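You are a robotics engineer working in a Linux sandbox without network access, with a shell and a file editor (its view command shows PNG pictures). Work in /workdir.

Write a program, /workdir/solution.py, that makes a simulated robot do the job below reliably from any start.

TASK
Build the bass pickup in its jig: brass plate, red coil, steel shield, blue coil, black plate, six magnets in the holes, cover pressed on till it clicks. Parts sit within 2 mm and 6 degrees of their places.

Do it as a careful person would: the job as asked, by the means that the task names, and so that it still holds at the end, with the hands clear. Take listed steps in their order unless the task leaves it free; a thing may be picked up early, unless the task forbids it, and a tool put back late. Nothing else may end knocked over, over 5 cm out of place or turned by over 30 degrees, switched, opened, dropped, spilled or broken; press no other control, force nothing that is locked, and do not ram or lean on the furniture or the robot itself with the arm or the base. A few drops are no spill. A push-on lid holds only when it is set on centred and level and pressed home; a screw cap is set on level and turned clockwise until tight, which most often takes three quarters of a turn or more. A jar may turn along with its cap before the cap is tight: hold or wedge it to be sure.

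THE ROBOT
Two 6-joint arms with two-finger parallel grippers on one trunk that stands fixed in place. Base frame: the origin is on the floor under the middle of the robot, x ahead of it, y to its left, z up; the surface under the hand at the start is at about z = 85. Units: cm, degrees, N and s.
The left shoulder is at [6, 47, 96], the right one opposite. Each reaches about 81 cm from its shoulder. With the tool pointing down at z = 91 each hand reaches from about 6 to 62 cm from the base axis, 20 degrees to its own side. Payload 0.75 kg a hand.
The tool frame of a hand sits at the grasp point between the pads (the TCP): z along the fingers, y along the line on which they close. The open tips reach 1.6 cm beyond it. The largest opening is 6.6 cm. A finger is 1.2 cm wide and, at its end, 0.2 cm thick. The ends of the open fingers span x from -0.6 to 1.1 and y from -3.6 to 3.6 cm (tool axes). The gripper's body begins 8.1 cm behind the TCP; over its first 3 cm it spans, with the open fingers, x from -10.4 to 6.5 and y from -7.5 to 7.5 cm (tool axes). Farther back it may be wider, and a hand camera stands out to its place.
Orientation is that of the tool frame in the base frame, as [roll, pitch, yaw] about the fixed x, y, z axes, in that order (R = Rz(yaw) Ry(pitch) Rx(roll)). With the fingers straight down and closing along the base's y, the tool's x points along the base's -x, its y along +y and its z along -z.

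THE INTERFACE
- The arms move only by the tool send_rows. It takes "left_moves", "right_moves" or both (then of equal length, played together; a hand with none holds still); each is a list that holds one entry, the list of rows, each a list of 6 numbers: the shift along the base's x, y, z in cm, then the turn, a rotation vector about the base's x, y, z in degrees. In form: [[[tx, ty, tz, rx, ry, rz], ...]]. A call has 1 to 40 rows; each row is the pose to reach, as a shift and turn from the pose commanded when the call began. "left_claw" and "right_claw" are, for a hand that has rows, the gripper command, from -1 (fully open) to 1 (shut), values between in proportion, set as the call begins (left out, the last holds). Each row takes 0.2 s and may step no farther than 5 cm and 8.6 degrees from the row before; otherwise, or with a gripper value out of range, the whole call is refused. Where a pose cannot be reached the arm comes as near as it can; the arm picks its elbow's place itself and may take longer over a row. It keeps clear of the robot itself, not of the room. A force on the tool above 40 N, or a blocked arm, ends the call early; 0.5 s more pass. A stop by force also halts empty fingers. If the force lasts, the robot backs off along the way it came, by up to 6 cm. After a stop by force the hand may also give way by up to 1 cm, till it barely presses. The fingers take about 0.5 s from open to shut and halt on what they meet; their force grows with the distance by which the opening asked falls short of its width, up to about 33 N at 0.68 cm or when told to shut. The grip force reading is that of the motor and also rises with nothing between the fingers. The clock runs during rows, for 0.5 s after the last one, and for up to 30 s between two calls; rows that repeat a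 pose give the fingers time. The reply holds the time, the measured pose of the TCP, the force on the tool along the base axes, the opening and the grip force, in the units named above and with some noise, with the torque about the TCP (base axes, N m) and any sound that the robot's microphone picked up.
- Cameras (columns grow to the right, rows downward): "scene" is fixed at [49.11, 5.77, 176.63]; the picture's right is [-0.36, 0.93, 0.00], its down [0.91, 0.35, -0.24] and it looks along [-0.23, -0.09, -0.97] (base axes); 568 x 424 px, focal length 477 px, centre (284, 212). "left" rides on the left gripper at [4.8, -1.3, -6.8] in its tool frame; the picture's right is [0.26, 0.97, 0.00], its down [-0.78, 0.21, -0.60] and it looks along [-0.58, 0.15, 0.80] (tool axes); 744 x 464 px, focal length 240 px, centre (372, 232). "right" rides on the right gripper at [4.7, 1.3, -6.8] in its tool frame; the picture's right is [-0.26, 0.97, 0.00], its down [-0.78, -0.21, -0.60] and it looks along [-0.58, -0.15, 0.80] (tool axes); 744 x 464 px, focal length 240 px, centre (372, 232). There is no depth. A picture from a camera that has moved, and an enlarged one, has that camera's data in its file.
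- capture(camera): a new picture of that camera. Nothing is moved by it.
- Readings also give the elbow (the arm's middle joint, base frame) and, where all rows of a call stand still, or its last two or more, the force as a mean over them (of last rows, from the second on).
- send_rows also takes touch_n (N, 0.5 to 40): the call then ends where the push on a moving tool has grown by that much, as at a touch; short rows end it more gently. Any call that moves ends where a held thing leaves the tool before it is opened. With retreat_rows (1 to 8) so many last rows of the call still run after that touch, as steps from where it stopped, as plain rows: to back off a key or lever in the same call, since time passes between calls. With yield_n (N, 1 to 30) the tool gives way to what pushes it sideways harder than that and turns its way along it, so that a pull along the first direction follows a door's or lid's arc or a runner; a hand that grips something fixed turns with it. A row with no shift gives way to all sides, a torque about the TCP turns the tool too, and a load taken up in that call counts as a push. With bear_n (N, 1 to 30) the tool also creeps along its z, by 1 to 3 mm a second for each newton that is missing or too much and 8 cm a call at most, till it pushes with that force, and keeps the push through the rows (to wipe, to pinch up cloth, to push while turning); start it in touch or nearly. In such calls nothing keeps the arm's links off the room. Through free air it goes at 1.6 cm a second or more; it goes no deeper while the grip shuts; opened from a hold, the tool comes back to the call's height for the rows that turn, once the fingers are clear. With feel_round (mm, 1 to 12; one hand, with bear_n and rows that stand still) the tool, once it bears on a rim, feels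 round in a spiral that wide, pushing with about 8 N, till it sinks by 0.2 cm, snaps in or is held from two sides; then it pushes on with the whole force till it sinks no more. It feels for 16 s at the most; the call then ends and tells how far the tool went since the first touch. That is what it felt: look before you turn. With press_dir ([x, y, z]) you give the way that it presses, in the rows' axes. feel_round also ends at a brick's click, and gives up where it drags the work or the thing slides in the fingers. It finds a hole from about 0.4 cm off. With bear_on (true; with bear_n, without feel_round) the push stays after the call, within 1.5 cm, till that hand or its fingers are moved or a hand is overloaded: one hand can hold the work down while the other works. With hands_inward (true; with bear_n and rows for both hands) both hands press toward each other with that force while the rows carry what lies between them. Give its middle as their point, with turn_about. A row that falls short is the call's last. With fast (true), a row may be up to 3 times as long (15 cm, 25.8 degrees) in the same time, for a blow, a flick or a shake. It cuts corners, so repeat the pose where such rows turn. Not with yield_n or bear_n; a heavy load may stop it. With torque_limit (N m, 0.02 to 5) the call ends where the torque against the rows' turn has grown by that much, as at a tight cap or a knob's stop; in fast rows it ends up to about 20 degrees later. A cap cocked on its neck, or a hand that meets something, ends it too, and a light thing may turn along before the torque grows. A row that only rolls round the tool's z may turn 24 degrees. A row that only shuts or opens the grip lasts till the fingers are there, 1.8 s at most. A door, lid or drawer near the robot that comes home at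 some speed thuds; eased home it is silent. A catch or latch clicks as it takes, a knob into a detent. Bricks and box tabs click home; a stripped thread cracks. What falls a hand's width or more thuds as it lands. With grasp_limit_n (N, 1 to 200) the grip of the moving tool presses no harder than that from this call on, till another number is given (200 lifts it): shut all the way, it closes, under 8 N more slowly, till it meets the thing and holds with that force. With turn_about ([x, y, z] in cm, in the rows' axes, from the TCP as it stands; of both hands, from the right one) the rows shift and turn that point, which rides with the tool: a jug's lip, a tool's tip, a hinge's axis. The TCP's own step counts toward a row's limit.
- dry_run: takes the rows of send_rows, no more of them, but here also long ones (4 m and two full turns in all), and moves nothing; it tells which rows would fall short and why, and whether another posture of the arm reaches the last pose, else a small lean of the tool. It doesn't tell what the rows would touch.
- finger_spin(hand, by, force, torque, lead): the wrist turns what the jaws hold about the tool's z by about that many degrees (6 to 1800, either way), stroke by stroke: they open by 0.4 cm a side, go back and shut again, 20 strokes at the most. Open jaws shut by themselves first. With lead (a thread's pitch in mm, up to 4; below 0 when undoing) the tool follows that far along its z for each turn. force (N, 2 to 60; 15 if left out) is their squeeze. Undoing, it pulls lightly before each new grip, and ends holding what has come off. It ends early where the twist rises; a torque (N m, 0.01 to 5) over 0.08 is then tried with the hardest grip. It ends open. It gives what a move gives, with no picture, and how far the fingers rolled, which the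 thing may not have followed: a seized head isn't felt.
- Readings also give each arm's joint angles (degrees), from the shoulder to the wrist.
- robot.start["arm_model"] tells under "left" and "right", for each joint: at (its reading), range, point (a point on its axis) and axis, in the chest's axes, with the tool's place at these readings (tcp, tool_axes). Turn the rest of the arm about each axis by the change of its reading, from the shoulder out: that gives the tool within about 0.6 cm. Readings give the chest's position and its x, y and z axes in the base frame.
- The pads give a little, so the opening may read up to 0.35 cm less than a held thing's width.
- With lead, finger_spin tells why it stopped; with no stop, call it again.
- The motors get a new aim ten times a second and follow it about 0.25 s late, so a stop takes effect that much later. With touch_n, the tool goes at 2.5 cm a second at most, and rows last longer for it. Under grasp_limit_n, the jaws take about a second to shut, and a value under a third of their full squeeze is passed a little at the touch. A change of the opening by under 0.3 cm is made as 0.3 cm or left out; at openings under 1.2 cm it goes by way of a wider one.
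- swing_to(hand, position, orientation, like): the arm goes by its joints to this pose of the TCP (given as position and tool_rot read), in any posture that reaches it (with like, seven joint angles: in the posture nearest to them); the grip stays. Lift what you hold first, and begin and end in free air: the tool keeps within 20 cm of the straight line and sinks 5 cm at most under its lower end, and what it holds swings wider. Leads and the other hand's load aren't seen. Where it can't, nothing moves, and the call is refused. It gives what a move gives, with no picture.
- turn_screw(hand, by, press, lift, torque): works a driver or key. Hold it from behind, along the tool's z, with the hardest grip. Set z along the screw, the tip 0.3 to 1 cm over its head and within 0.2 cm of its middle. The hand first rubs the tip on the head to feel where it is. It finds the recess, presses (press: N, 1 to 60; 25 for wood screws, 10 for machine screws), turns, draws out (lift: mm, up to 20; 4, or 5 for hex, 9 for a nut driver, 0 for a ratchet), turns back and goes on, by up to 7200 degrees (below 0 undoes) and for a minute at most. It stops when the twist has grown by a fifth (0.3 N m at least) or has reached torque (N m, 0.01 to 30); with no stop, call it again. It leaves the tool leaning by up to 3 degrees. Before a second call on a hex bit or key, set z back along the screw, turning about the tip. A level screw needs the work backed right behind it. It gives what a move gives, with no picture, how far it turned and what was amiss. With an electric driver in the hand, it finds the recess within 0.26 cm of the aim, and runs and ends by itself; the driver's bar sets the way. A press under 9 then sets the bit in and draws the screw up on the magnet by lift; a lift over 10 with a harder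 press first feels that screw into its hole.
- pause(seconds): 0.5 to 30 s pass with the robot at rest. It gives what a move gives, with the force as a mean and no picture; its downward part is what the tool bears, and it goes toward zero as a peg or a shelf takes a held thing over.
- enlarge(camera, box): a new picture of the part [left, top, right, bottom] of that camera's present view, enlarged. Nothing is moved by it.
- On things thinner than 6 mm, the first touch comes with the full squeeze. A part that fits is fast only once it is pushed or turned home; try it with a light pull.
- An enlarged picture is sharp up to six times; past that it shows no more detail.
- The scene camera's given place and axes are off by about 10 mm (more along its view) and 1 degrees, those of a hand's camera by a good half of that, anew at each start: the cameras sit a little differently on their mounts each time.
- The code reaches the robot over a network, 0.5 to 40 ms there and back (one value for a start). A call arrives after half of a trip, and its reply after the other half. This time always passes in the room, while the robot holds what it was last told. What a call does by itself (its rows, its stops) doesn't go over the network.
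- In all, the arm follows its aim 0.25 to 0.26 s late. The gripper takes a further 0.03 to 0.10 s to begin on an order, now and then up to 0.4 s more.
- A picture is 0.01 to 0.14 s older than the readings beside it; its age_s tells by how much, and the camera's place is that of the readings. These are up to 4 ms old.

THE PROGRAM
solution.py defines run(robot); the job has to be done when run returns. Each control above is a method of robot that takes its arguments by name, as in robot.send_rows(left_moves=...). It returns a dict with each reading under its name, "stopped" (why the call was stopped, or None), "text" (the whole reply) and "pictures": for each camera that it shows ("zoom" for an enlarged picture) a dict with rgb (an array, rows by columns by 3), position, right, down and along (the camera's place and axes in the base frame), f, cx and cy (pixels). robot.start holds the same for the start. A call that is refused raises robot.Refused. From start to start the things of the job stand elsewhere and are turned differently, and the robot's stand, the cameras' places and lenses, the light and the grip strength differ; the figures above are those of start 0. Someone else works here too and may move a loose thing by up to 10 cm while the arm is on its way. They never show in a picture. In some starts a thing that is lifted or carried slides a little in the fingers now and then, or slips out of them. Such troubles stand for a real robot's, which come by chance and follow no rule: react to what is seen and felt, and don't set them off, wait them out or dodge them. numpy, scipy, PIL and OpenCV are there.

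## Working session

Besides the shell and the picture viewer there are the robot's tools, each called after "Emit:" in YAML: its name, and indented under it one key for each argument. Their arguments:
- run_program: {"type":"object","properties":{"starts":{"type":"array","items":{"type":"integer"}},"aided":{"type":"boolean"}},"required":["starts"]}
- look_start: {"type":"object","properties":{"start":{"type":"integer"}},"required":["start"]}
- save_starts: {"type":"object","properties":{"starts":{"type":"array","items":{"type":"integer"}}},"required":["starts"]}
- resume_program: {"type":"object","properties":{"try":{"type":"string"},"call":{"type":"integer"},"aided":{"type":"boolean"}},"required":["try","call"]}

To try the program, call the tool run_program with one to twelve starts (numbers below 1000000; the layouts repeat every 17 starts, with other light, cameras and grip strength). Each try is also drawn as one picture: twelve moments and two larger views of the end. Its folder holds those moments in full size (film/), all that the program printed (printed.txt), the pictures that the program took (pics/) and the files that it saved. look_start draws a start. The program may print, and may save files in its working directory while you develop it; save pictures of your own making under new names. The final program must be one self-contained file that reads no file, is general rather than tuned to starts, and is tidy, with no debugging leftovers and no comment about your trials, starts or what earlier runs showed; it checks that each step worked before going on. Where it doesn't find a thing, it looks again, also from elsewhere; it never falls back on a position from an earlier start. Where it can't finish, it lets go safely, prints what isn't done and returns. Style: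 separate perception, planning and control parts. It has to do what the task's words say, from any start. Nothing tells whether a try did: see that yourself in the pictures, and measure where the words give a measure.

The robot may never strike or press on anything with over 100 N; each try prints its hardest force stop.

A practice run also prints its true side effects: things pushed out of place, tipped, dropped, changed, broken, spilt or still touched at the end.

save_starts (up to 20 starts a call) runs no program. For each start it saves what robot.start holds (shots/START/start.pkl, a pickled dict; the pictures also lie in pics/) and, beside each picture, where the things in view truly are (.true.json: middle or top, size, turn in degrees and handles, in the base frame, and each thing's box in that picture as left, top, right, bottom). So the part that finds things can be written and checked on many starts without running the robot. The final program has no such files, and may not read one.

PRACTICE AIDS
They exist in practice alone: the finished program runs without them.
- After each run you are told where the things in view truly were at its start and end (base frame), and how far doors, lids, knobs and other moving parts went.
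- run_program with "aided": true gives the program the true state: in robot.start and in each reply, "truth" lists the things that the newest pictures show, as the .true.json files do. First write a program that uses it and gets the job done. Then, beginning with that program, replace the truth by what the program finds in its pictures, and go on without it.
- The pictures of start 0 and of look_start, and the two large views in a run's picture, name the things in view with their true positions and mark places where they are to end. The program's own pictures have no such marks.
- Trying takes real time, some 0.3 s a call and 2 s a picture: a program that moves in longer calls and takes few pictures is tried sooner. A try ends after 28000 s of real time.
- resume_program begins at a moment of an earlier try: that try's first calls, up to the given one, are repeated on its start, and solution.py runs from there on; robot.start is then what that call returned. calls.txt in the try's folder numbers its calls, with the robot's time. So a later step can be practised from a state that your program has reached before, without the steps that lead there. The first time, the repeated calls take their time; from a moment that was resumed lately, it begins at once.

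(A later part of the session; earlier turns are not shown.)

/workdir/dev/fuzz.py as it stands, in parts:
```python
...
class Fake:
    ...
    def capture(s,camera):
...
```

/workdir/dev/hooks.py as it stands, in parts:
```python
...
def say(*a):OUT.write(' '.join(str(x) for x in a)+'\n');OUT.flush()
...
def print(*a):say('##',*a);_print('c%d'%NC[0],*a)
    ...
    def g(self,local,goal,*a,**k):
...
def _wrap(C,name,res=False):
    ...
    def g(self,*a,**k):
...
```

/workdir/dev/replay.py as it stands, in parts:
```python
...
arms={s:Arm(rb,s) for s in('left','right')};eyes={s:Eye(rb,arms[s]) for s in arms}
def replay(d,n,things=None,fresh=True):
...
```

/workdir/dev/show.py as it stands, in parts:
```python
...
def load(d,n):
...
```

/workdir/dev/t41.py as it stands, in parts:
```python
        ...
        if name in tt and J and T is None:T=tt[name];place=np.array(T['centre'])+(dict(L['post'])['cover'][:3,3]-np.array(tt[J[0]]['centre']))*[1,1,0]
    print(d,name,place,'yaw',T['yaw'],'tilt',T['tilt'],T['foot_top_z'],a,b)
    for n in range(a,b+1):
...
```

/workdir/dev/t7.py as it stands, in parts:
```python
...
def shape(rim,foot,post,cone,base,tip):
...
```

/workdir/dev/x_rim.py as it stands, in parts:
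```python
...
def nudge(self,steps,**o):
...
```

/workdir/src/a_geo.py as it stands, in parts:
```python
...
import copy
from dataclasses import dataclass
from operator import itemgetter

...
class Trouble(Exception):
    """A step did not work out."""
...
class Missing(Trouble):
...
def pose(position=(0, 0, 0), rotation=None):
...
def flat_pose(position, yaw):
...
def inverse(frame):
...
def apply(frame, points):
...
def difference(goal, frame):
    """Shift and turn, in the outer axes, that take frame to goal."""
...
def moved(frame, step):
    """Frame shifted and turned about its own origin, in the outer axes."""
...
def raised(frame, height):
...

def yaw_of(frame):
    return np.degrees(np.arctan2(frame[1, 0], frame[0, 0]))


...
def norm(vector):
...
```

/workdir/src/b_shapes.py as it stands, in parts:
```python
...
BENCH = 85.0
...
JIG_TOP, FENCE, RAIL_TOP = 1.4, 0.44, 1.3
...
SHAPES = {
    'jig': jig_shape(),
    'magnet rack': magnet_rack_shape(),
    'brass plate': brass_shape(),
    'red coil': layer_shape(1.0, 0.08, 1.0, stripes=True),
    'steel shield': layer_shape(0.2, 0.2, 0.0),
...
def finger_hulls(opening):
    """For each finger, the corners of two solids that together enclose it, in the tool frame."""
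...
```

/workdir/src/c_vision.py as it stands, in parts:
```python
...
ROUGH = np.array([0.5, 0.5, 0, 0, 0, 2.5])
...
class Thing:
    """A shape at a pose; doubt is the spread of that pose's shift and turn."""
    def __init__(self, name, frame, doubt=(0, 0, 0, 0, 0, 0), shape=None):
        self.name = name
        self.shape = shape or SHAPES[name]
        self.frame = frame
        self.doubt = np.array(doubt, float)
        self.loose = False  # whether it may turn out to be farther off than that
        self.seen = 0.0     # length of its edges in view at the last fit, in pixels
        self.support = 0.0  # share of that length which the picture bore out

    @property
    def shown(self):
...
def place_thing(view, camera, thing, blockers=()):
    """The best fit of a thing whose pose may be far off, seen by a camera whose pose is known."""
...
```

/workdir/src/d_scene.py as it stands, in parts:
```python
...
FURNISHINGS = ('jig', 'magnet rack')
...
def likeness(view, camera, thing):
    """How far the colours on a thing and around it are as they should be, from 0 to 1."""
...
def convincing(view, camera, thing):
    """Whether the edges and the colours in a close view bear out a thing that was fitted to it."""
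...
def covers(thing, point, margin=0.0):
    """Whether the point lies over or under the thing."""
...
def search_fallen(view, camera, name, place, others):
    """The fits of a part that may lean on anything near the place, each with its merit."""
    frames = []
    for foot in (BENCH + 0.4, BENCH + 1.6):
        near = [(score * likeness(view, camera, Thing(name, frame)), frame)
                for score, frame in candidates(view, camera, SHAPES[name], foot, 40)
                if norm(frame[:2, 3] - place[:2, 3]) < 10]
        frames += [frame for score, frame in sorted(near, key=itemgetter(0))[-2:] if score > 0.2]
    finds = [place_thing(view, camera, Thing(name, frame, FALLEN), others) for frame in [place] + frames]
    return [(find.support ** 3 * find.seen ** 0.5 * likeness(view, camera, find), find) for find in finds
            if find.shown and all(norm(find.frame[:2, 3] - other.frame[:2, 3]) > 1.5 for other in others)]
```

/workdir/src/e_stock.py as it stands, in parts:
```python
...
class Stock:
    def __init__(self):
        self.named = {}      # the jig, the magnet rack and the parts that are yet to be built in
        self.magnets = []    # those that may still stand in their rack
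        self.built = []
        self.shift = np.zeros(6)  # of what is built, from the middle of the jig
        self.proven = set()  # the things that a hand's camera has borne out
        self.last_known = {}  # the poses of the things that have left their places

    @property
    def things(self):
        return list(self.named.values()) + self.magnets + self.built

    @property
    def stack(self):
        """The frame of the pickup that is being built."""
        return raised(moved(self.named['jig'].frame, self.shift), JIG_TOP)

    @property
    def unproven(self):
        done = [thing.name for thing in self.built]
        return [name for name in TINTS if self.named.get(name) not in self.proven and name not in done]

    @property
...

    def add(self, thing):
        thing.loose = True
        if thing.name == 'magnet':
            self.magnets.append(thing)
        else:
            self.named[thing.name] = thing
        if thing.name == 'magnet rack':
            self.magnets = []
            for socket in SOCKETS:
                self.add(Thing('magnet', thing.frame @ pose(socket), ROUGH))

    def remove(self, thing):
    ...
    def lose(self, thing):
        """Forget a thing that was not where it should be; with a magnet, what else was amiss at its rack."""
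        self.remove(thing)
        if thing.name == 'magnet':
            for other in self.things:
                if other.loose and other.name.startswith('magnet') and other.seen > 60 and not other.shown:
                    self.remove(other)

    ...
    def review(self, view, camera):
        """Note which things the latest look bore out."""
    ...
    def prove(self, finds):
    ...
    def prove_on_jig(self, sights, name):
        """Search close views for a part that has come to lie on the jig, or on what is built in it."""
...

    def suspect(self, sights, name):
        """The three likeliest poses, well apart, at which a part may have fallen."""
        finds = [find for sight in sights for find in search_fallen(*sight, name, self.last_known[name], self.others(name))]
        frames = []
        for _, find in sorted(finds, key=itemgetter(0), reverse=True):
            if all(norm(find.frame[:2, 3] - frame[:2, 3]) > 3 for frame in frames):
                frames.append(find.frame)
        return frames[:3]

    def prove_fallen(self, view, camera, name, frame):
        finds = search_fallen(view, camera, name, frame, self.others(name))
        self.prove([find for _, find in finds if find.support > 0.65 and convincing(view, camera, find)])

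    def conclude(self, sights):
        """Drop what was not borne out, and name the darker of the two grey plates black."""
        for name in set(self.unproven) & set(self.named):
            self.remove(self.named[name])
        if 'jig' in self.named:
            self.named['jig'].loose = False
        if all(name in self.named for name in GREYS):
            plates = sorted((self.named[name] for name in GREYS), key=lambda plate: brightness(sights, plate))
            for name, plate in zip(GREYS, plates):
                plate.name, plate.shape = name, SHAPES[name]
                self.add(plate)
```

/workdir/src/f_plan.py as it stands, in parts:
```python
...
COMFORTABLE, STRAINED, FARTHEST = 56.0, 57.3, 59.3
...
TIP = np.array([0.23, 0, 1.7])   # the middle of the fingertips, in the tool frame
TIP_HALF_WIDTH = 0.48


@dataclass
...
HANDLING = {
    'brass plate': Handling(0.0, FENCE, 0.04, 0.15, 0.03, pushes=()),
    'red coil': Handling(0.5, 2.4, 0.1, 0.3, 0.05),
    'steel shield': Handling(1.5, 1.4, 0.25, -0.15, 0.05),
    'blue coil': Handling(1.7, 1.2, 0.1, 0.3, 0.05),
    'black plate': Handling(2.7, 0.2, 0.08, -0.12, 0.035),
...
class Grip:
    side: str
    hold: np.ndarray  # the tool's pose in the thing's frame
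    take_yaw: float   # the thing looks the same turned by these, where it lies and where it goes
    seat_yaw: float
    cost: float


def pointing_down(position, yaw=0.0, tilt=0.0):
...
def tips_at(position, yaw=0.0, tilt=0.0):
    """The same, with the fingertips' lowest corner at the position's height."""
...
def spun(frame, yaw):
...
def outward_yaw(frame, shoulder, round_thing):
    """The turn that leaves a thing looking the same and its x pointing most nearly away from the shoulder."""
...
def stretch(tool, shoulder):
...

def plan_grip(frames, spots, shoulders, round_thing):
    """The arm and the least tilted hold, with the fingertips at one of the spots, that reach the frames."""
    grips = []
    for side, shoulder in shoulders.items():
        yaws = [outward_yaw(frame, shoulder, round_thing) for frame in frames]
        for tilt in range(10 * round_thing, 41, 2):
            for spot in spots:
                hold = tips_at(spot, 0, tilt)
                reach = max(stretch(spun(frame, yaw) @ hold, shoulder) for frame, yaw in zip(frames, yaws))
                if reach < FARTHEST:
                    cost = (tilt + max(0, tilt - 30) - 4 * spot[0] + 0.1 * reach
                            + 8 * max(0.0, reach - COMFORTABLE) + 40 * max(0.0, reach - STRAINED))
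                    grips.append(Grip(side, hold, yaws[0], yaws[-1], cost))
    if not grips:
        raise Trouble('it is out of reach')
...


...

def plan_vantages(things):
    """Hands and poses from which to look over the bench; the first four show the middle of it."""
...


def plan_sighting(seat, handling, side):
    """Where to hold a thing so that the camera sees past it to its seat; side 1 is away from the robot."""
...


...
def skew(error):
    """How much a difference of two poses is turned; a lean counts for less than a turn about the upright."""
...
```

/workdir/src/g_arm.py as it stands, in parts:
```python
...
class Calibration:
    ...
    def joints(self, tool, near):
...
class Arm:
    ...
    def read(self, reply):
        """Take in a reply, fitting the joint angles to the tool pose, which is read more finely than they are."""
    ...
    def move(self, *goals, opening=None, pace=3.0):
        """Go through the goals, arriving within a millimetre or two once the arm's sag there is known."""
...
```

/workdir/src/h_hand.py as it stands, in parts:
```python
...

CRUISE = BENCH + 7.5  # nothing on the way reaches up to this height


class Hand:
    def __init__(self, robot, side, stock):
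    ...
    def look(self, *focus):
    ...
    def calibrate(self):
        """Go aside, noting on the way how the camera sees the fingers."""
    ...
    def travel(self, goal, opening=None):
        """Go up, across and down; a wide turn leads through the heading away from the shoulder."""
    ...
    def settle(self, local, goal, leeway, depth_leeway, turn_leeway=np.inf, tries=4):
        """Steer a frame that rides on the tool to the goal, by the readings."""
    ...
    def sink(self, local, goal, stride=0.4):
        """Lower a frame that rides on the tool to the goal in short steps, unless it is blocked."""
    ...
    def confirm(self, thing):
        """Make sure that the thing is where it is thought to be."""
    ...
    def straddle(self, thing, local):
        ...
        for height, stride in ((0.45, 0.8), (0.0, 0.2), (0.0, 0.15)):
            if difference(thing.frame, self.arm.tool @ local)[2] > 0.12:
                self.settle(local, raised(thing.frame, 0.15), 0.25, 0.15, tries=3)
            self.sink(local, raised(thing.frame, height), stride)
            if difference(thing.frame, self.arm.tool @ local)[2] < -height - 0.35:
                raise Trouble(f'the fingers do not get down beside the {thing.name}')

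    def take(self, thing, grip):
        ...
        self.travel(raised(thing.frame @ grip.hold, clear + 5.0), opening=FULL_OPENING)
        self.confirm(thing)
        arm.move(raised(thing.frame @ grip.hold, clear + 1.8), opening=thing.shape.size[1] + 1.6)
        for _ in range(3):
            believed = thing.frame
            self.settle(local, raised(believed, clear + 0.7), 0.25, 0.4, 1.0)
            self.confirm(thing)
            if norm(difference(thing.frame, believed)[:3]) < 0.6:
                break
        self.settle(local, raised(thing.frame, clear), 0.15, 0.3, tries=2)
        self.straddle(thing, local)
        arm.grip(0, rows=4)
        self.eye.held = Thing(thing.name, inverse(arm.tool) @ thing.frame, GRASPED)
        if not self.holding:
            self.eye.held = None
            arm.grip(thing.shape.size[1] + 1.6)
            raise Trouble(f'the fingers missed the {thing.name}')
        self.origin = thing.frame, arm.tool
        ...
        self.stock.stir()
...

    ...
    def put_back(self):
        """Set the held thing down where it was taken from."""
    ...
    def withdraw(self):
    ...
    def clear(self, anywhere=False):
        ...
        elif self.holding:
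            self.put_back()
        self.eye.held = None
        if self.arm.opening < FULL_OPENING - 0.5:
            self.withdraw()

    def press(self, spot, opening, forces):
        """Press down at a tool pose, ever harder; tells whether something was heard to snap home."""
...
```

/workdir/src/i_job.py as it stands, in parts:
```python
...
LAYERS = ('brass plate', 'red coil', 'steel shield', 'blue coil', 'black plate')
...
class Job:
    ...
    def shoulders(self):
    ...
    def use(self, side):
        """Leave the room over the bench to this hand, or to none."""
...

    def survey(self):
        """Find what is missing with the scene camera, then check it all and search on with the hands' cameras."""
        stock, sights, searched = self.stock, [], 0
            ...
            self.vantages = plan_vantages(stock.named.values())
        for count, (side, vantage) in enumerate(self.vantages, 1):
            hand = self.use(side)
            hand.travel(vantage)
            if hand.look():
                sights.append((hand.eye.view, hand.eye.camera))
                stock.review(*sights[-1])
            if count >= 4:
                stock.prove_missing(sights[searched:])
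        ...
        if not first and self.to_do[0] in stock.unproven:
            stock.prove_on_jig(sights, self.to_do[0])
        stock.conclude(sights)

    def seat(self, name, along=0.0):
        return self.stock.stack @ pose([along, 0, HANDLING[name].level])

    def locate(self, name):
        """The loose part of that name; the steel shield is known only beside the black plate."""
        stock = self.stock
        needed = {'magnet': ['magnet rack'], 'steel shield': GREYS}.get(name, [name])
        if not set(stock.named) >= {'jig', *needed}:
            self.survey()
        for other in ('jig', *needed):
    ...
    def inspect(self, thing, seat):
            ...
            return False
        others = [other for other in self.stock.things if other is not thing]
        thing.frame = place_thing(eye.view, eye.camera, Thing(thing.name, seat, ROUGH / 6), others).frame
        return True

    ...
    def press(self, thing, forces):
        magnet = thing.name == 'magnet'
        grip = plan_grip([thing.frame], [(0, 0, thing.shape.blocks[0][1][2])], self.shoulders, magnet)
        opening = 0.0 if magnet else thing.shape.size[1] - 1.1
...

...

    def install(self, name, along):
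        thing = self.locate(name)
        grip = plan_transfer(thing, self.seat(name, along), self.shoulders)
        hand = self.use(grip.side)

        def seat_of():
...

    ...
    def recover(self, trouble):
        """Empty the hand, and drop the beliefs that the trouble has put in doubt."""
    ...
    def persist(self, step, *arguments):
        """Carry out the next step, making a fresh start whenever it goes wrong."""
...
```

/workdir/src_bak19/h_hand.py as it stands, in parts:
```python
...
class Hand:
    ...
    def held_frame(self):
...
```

```bash
cd /workdir && cp src_bak36/e_stock.py src/e_stock.py && python - <<'EOF'
p='src/d_scene.py';s=open(p).read()
s=s.replace("""    return [(find.support ** 3 * find.seen ** 0.5 * likeness(view, camera, find), find) for find in finds
            if find.shown and all(norm(find.frame[:2, 3] - other.frame[:2, 3]) > 1.5 for other in others)]
""","""    return [(find.support ** 3 * find.seen ** 0.5 * likeness(view, camera, find), find) for find in finds
            if find.shown and -0.2 < find.frame[2, 3] - BENCH < 4
            and all(norm(find.frame[:2, 3] - other.frame[:2, 3]) > 1.5 for other in others)]
""")
open(p,'w').write(s)

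p='src/e_stock.py';s=open(p).read()
s=s.replace("""        self.named = {}      # the jig, the magnet rack and the parts that are yet to be built in
        self.magnets = []    # those that may still stand in their rack
        self.built = []
        self.shift = np.zeros(6)  # of what is built, from the middle of the jig
        self.proven = set()  # the things that a hand's camera has borne out
""","""        self.named = {}           # the jig, the magnet rack and the parts that are yet to be built in
        self.magnets = []         # those that may still stand in their rack
        self.built = []
        self.shift = np.zeros(6)  # of what is built, from the middle of the jig
        self.proven = set()       # the things that a hand's camera has borne out
        self.last_known = {}      # a pose for each name, from which to search for a part that may have fallen
""")
s=s.replace("""    @property
    def stack(self):
""","""    @property
    def known(self):
        return [thing for thing in self.things if thing in self.proven]

    @property
    def stack(self):
""")
s=s.replace("""        self.remove(thing)
        if thing.name == 'magnet':
            for other""","""        self.remove(thing)
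        self.last_known[thing.name] = thing.frame
        if thing.name == 'magnet':
            for other""")
s=s.replace("""    def conclude(self, sights):
""",'''    def suspect(self, sights, name):
        """The three likeliest poses, well apart, at which a part may have fallen."""
        finds = [find for sight in sights for find in search_fallen(*sight, name, self.last_known[name], self.known)]
        frames = []
        for _, find in sorted(finds, key=itemgetter(0), reverse=True):
            if all(norm(find.frame[:2, 3] - frame[:2, 3]) > 3 for frame in frames):
                frames.append(find.frame)
        return frames[:3]

    def prove_fallen(self, view, camera, name, frame):
        finds = search_fallen(view, camera, name, frame, self.known)
        self.prove([find for _, find in finds if find.support > 0.65 and convincing(view, camera, find)])

    def conclude(self, sights):
''')
s=s.replace("""                plate.name, plate.shape = name, SHAPES[name]
                self.add(plate)
""","""                plate.name, plate.shape = name, SHAPES[name]
                self.add(plate)
        self.last_known.update({name: thing.frame for name, thing in self.named.items()})
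""")
open(p,'w').write(s)

p='src/i_job.py';s=open(p).read()
s=s.replace("""        for count, (side, vantage) in enumerate(self.vantages, 1):
            hand = self.use(side)
            hand.travel(vantage)
            if hand.look():
                sights.append((hand.eye.view, hand.eye.camera))
                stock.review(*sights[-1])
""","""        for count, vantage in enumerate(self.vantages, 1):
            if self.look_from(*vantage, sights):
                stock.review(*sights[-1])
""")
s=s.replace("""            stock.prove_on_jig(sights, self.to_do[0])
        stock.conclude(sights)
""","""            stock.prove_on_jig(sights, self.to_do[0])
        for name in stock.unproven:
            if name in stock.last_known and name not in FURNISHINGS:
                self.hunt(name, sights)
        stock.conclude(sights)

    def hunt(self, name, sights):
        \"\"\"Look from close by wherever a part seems to have fallen.\"\"\"
        for frame in self.stock.suspect(sights, name):
            if name in self.stock.unproven and self.look_from(*plan_close_look(frame, self.shoulders), sights):
                self.stock.prove_fallen(*sights[-1], name, frame)
""")
s=s.replace("""    def survey(self):
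""","""    def look_from(self, side, vantage, sights):
        \"\"\"Add a hand's view from there to the sights, if it makes sense; tells whether it did.\"\"\"
        hand = self.use(side)
        hand.travel(vantage)
        sensible = hand.look()
        if sensible:
            sights.append((hand.eye.view, hand.eye.camera))
        return sensible

    def survey(self):
""")
open(p,'w').write(s)

p='src/h_hand.py';s=open(p).read()
s=s.replace("""            self.put_back()
        self.eye.held = None
""","""            self.put_back()
        elif self.eye.held:
            self.stock.last_known[self.eye.held.name] = self.eye.held_frame
        self.eye.held = None
""")
open(p,'w').write(s)

p='src/f_plan.py';s=open(p).read()
s=s.replace("""def plan_sighting(""",'''def plan_close_look(frame, shoulders):
    """A hand and a pose from which a part at about that pose shows between the open fingers."""
    level = flat_pose([*frame[:2, 3], CRUISE], yaw_of(frame))
    grip = plan_grip([level], [(-1.5, 0, -0.5)], shoulders, False)
    return grip.side, spun(level, grip.take_yaw) @ grip.hold


def plan_sighting(''')
s=s.replace("""TIP_HALF_WIDTH = 0.48
""","""TIP_HALF_WIDTH = 0.48
CRUISE = BENCH + 7.5             # nothing on the way reaches up to this height
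""")
open(p,'w').write(s)
p='src/h_hand.py';s=open(p).read()
s=s.replace("""CRUISE = BENCH + 7.5  # nothing on the way reaches up to this height


""","")
open(p,'w').write(s)
EOF
head -12 src/h_hand.py; grep -n "known = \[" src/*.py
```

```text
# ======================================================================================
# Control, part 2: a hand that takes things and sets them down, guided by its camera.
# ======================================================================================

class Hand:
    def __init__(self, robot, side, stock):
        self.arm = Arm(robot, side)
        self.eye = Eye(robot, self.arm)
        self.stock = stock
        self.outward = 1 if side == 'left' else -1
src/e_stock.py:124:            known = [thing for thing in self.named.values() if thing in self.proven]
```

```bash
cd /workdir && python - <<'EOF'
p='src/h_hand.py';s=open(p).read()
s=s.replace("""# ======================================================================================

class Hand:""","""# ======================================================================================


class Hand:""")
s=s.replace("""            if difference(thing.frame, self.arm.tool @ local)[2] > 0.12:
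                self.settle(local, raised(thing.frame, 0.15), 0.25, 0.15, tries=3)
            self.sink(local, raised(thing.frame, height), stride)
""","""            if difference(thing.frame, self.arm.tool @ local)[2] > 0.12:
                self.settle(local, lifted(thing.frame, 0.15), 0.25, 0.15, tries=3)
            self.sink(local, lifted(thing.frame, height), stride)
""")
s=s.replace("""        self.confirm(thing)
        arm.move(raised(thing.frame @ grip.hold, clear + 1.8), opening=thing.shape.size[1] + 1.6)
        for _ in range(3):
            believed = thing.frame
            self.settle(local, raised(believed, clear + 0.7), 0.25, 0.4, 1.0)
            self.confirm(thing)
            if norm(difference(thing.frame, believed)[:3]) < 0.6:
                break
        self.settle(local, raised(thing.frame, clear), 0.15, 0.3, tries=2)
""","""        self.confirm(thing)
        thing.tried.append(apply(thing.frame @ grip.hold, TIP))
        arm.move(lifted(thing.frame, clear + 1.8) @ grip.hold, opening=thing.shape.size[1] + grip.room)
        for _ in range(3):
            believed = thing.frame
            self.settle(local, lifted(believed, clear + 0.7), 0.25, 0.4, 1.0)
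            self.confirm(thing)
            change = difference(thing.frame, believed)
            if norm(change[:3]) < 0.6 and skew(change) < 2.5:
                break
        self.settle(local, lifted(thing.frame, clear), min(0.15, grip.room / 8), 0.3, tries=2)
""")
s=s.replace("""            arm.grip(thing.shape.size[1] + 1.6)
""","""            arm.grip(thing.shape.size[1] + grip.room)
""")
open(p,'w').write(s)

p='src/a_geo.py';s=open(p).read()
s=s.replace("""def yaw_of(""",'''def lifted(frame, height):
    """Like raised, but along the frame's own z."""
    return frame @ pose([0, 0, height])


def yaw_of(''')
s=s.replace("from dataclasses import dataclass\n","from dataclasses import dataclass, replace\n")
open(p,'w').write(s)

p='src/c_vision.py';s=open(p).read()
s=s.replace("""        self.support = 0.0  # share of that length which the picture bore out
""","""        self.support = 0.0  # share of that length which the picture bore out
        self.tried = []     # where the fingertips have set out to take it
""")
open(p,'w').write(s)

p='src/f_plan.py';s=open(p).read()
s=s.replace("""    hold: np.ndarray  # the tool's pose in the thing's frame
    take_yaw: float   # the thing looks the same turned by these, where it lies and where it goes
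    seat_yaw: float
    cost: float
""","""    hold: np.ndarray   # the tool's pose in the thing's frame
    take_yaw: float    # the thing looks the same turned by these, where it lies and where it goes
    seat_yaw: float
    cost: float
    room: float = 1.6  # how much wider than the thing the fingers stand as they come down
""")
old=s[s.index("def plan_grip("):s.index("def plan_vantages(")]
new='''def list_grips(frames, spots, shoulders, round_thing):
    """The arms and holds, with the fingertips at one of the spots, that reach the frames; the easiest first."""
    grips = []
    for side, shoulder in shoulders.items():
        yaws = [outward_yaw(frame, shoulder, round_thing) for frame in frames]
        for tilt in range(10 * round_thing, 41, 2):
            for spot in spots:
                hold = tips_at(spot, 0, tilt)
                reach = max(stretch(spun(frame, yaw) @ hold, shoulder) for frame, yaw in zip(frames, yaws))
                if reach < FARTHEST:
                    cost = (tilt + max(0, tilt - 30) + 4 * abs(spot[0] + 1.5) + 0.1 * reach
                            + 8 * max(0.0, reach - COMFORTABLE) + 40 * max(0.0, reach - STRAINED))
                    grips.append(Grip(side, hold, yaws[0], yaws[-1], cost))
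    if not grips:
        raise Trouble('it is out of reach')
    return sorted(grips, key=lambda grip: grip.cost)


def hindrance(thing, grip, obstacles):
    """How deep the open fingers would reach into an obstacle, plus how near they would come to failed attempts."""
    tool = spun(thing.frame, grip.take_yaw) @ grip.hold
    fingers = finger_hulls(thing.shape.size[1] + grip.room)[::2]
    points = apply(tool, np.vstack([level for hull in fingers for level in np.linspace(hull[:4], hull[4:8], 6)]))
    depth = 0.0
    for obstacle in obstacles:
        lowest, highest = np.swapaxes(obstacle.shape.blocks, 0, 1) - np.array([[[0.1, 0.1, 9]], [[-0.1, -0.1, 0]]])
        local = apply(inverse(obstacle.frame), points)[:, None]
        depth = max(depth, np.minimum(local - lowest, highest - local).min(axis=2).max())
    return depth + sum(max(0.0, 0.4 - 0.2 * norm(apply(tool, TIP) - tips)) for tips in thing.tried)


def plan_transfer(thing, seat, shoulders, obstacles):
    """The easiest grip, unless it is hindered; then a tight one, wherever along the thing there is most room."""
    magnet = thing.name == 'magnet'
    tips = max(HANDLING[thing.name].tips, BENCH - thing.frame[2, 3])

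    def grips(backs):
        return list_grips([thing.frame, seat], [(-back, 0, tips) for back in ([0.0] if magnet else backs)],
                          shoulders, magnet)

    usual = grips([1.5, 2.0, 2.5])[0]
    if not hindrance(thing, usual, obstacles):
        return usual
    return min((replace(grip, room=0.8) for grip in grips(np.arange(-1.0, 3.1, 0.5))),
               key=lambda grip: grip.cost + 60 * hindrance(thing, grip, obstacles))


'''
s=s.replace(old,new)
s=s.replace("grip = plan_grip([level], [(-1.5, 0, -0.5)], shoulders, False)","grip = list_grips([level], [(-1.5, 0, -0.5)], shoulders, False)[0]")
open(p,'w').write(s)

p='src/i_job.py';s=open(p).read()
s=s.replace("grip = plan_grip([thing.frame], [(0, 0, thing.shape.blocks[0][1][2])], self.shoulders, magnet)","grip = list_grips([thing.frame], [(0, 0, thing.shape.blocks[0][1][2])], self.shoulders, magnet)[0]")
s=s.replace("""        grip = plan_transfer(thing, self.seat(name, along), self.shoulders)
""","""        others = [other for other in self.stock.things if other is not thing]
        grip = plan_transfer(thing, self.seat(name, along), self.shoulders, others)
""")
open(p,'w').write(s)
EOF
grep -n "if other is not thing" src/*.py; grep -n "plan_grip\|plan_transfer" dev/*.py | head
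cat > dev/t42.py <<'EOF'
# offline: are usual grips unhindered in real runs, and what is chosen for fallen parts
exec(open('dev/replay.py').read().split("if __name__")[0])
import re
sh={s:a.kinematics.shoulder for s,a in arms.items()}
def lean_of(frame):return np.degrees(np.arccos(np.clip(frame[2,2],-1,1)))
n_ok=0
for d in sys.argv[1:]:
    tr=open(d+'/trace.txt').read()
    for m in re.finditer(r'== take (.*?) (left|right) tilt (\d+).*?\n  L(\d+) ',tr):
        L=pickle.load(open(f'{d}/look{int(m[4]):03d}.pkl','rb'))
        if not L['focus']:continue
        T=[Thing(*t) for t in L['things']];t=T[L['focus'][0]];O=[o for o in T if o is not t]
        seat=raised([o for o in T if o.name=='jig'][0].frame,JIG_TOP+HANDLING[t.name].level)
        t0=time.time();g=plan_transfer(t,seat,sh,O)
        if g.room==1.6:n_ok+=1;continue
        print(d,m[4],t.name,m[2],m[3],'->',g.side,'tilt %.0f back %.1f'%(180-lean_of(g.hold),-apply(g.hold,TIP)[0]),'hind %.2f'%hindrance(t,g,O),'%.1fs'%(time.time()-t0))
print(n_ok)
EOF
python dev/t42.py runs/036_* runs/030_* runs/031_* runs/035_*
```

```text
src/c_vision.py:154:        if other is not thing:
src/e_eye.py:133:        others = [other for other in others if other is not thing]
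src/e_stock.py:55:        self.named = {name: other for name, other in self.named.items() if other is not thing}
src/e_stock.py:56:        self.magnets = [other for other in self.magnets if other is not thing and thing.name != 'magnet rack']
src/i_job.py:104:        others = [other for other in self.stock.things if other is not thing]
src/i_job.py:142:        others = [other for other in self.stock.things if other is not thing]
dev/final_032.py:1087:def plan_grip(frames, spots, shoulders, round_thing):
dev/final_032.py:1105:def plan_transfer(thing, seat, shoulders):
dev/final_032.py:1109:    return plan_grip([thing.frame, seat], spots, shoulders, magnet)
dev/final_032.py:1739:        grip = plan_grip([thing.frame], [(0, 0, thing.shape.blocks[0][1][2])], self.shoulders, magnet)
dev/final_032.py:1744:        grip = plan_transfer(thing, self.seat(thing.name, along), self.shoulders)
dev/t10.py:11:            g=plan_grip(t,raised(jig@pose([al,0,0]),HANDLING[n].level),S)
dev/t43.py:20:            g=plan_transfer(t,seat,{s:h.arm.shoulder for s,h in H.items()});h=H[g.side];h.eye.held=None;h.arm.worst=0
dev/x_drop.py:7:        m=self.locate('magnet');seat=self.seat('magnet',HOLES[k]);grip=plan_transfer(m,seat,self.shoulders);hand=self.use(grip.side)
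runs/036_start178 26 brass plate left 0 -> left tilt 0 back 1.5 hind 0.00 0.7s
runs/036_start178 28 brass plate left 0 -> left tilt 0 back 1.5 hind 0.33 0.8s
runs/036_start178 30 brass plate left 0 -> left tilt 0 back 1.5 hind 0.33 0.8s
runs/036_start178 32 brass plate left 0 -> left tilt 0 back 1.5 hind 0.33 0.8s
runs/036_start178 34 brass plate left 0 -> left tilt 0 back 1.5 hind 0.33 0.7s
runs/036_start178 36 brass plate left 0 -> left tilt 0 back 1.5 hind 0.34 0.4s
runs/030_start128 18 red coil left 0 -> left tilt 0 back 1.5 hind 0.00 0.7s
runs/030_start130 28 red coil left 0 -> left tilt 0 back 1.0 hind 0.00 0.6s
runs/030_start130 41 steel shield left 0 -> left tilt 0 back 1.5 hind 0.60 0.7s
runs/030_start130 43 steel shield left 0 -> left tilt 0 back 1.5 hind 0.58 0.7s
runs/030_start130 45 steel shield left 0 -> left tilt 0 back 1.5 hind 0.62 0.5s
runs/030_start130 47 steel shield left 0 -> left tilt 0 back 1.5 hind 0.62 0.8s
runs/030_start135 31 steel shield left 0 -> left tilt 0 back 1.5 hind 0.85 0.8s
runs/030_start135 33 steel shield left 0 -> left tilt 0 back 1.5 hind 0.85 0.8s
runs/030_start135 35 steel shield left 0 -> left tilt 0 back 1.5 hind 0.85 0.8s
runs/030_start135 37 steel shield left 0 -> left tilt 0 back 1.5 hind 0.85 0.7s
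358
```

```bash
cd /workdir && python - <<'EOF'
p='src/f_plan.py';s=open(p).read()
s=s.replace("""    return depth + sum(max(0.0, 0.4 - 0.2 * norm(apply(tool, TIP) - tips)) for tips in thing.tried)
""","""    return depth + sum(max(0.1, 0.4 - 0.2 * norm(apply(tool, TIP) - tips)) for tips in thing.tried)
""")
s=s.replace("""def plan_vantages(""",'''def plan_drag(thing, jig):
    """The shift that brings a thing beside the jig to its left end, away from the magnet rack."""
    along = jig.frame[:3, 0] * np.sign(jig.frame[1, 0])
    return along * (jig.shape.size[0] / 2 + 1.0 - along @ (thing.frame - jig.frame)[:3, 3])


def plan_vantages(''')
open(p,'w').write(s)

p='src/h_hand.py';s=open(p).read()
old=s[s.index("    def press(self"):]
new='''    def press(self, spot, opening, forces, drag=(0, 0, 0)):
        """Press down at a tool pose, ever harder, then drag; tells whether something was heard to snap home."""
        self.travel(raised(spot, 3.0), opening=opening)
        self.look()
        self.settle(np.eye(4), raised(spot, 0.7), 0.1, 0.25, 1.5)
        snapped = False
        for force in forces:
            if not snapped:
                self.arm.nudge([np.zeros(3)] * 10, bear_n=force, press_dir=[0, 0, -1])
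                snapped = any(sound in self.arm.reply['text'] for sound in ('snap', 'click'))
        if norm(drag):
            self.arm.nudge(np.linspace(np.zeros(3), drag, 35), bear_n=forces[-1], press_dir=[0, 0, -1])
        self.arm.move(raised(self.arm.tool, 5.0))
        return snapped
'''
s=s.replace(old,new)
open(p,'w').write(s)

p='src/e_stock.py';s=open(p).read()
s=s.replace("""    def add(self, thing):
""","""    def besides(self, thing):
        return [other for other in self.things if other is not thing]

    def add(self, thing):
""")
open(p,'w').write(s)

p='src/i_job.py';s=open(p).read()
s=s.replace("""        others = [other for other in self.stock.things if other is not thing]
        thing.frame = place_thing(eye.view, eye.camera, Thing(thing.name, seat, ROUGH / 6), others).frame
""","""        seated = Thing(thing.name, seat, ROUGH / 6)
        thing.frame = place_thing(eye.view, eye.camera, seated, self.stock.besides(thing)).frame
""")
s=s.replace("""    def install(self, name, along):
        thing = self.locate(name)
        others = [other for other in self.stock.things if other is not thing]
        grip = plan_transfer(thing, self.seat(name, along), self.shoulders, others)
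""",'''    def drag_clear(self, thing):
        """Slide a part that has fallen too near the jig along it, to where the fingers have room."""
        shift = plan_drag(thing, self.stock.named['jig'])
        top = flat_pose(apply(thing.frame, [0, 0, thing.shape.blocks[0][1][2]]), yaw_of(thing.frame))
        grip = list_grips([top, moved(top, shift)], [(0, 0, 0)], self.shoulders, False)[0]
        hand = self.use(grip.side)
        hand.press(spun(top, grip.take_yaw) @ grip.hold, 0.0, [4], shift)
        thing.frame = moved(thing.frame, shift)
        raise Missing(thing)

    def install(self, name, along):
        thing = self.locate(name)
        grip = plan_transfer(thing, self.seat(name, along), self.shoulders, self.stock.besides(thing))
        if (name != 'magnet' and covers(self.stock.named['jig'], thing.frame[:3, 3], 4.5)
                and hindrance(thing, grip, self.stock.besides(thing)) > 0.3):
            self.drag_clear(thing)
''')
open(p,'w').write(s)
EOF
cat > dev/x_slip3.py <<'EOF'

# ---- experiment: let long parts fall at a random point on the way to the jig; no magnets ----
import random
RNG=[None];DROPPED=set();NOSEAT=[False]
_sight=Hand.sight
def sight(self,seat_of,handling,side):
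    h=self.eye.held
    if RNG[0] is None:RNG[0]=random.Random(int(1e4*abs(self.arm.joints.sum())))
    if h.name not in DROPPED:
        DROPPED.add(h.name)
        goal=plan_sighting(seat_of(),handling,side)@inverse(h.frame);start=self.arm.tool
        over=[raised(f,max(0,CRUISE-apply(f,h.frame[:3,3])[2])) for f in (start,goal)]
        share=RNG[0].uniform(.3,1.05)
        self.arm.move(over[0],moved(over[0],difference(over[1],over[0])*share));at=self.eye.held_frame[:3,3]
        self.arm.grip(h.shape.size[1]+1.0,rows=4);self.arm.grip(0,rows=4)
        self.eye.capture();SUM.append('D%.1f'%share)
        say('DROP',h.name,share,at,[(t['centre'],t['foot_top_z'],t['yaw'],t['tilt']) for t in TRUTH[0] or [] if h.name.split()[0] in t['name']])
        if not self.holding:raise Trouble('dropped '+h.name)
    if NOSEAT[0]:
        self.origin=HOME[h.name];self.put_back();self.withdraw();raise StopIteration
    _sight(self,seat_of,handling,side)
Hand.sight=sight
HOME={}
_take=Hand.take
def take(self,thing,grip):
    say('  grip room',grip.room,'back %.1f'%-apply(grip.hold,TIP)[0],'hind %.2f'%hindrance(thing,grip,self.stock.besides(thing)),'lean %.0f'%lean_of(thing.frame),thing.frame[:3,3],[(t['centre'],t['yaw'],t['tilt']) for t in TRUTH[0] or [] if thing.name.split()[0] in t['name']])
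    _take(self,thing,grip);HOME.setdefault(thing.name,self.origin)
Hand.take=take
_wrap(Job,'hunt');_wrap(Job,'drag_clear')
def _build(self):
    for hand in self.hands.values():hand.calibrate()
    for name in LAYERS[:4]:
        try:self.persist(self.install,name,0.0);SUM.append('+')
        except StopIteration:self.to_do.pop(0);SUM.append('+')
        except Trouble as t:
            say('FAILED',name);SUM.append('FAIL');NOSEAT[0]=True;self.to_do.pop(0);self.recover(None)
            self.stock.last_known.pop(name,None);TINTS_DONE.add(name)
TINTS_DONE=set()
_un=Stock.unproven.fget
Stock.unproven=property(lambda self:[n for n in _un(self) if n not in TINTS_DONE])
Job.build=_build
ATTEMPTS=6
_pr=print
def print(*a):say('##',*a)
EOF
dev/build.sh dev/hooks.py dev/x_slip3.py
```

```text
2085 solution.py
```

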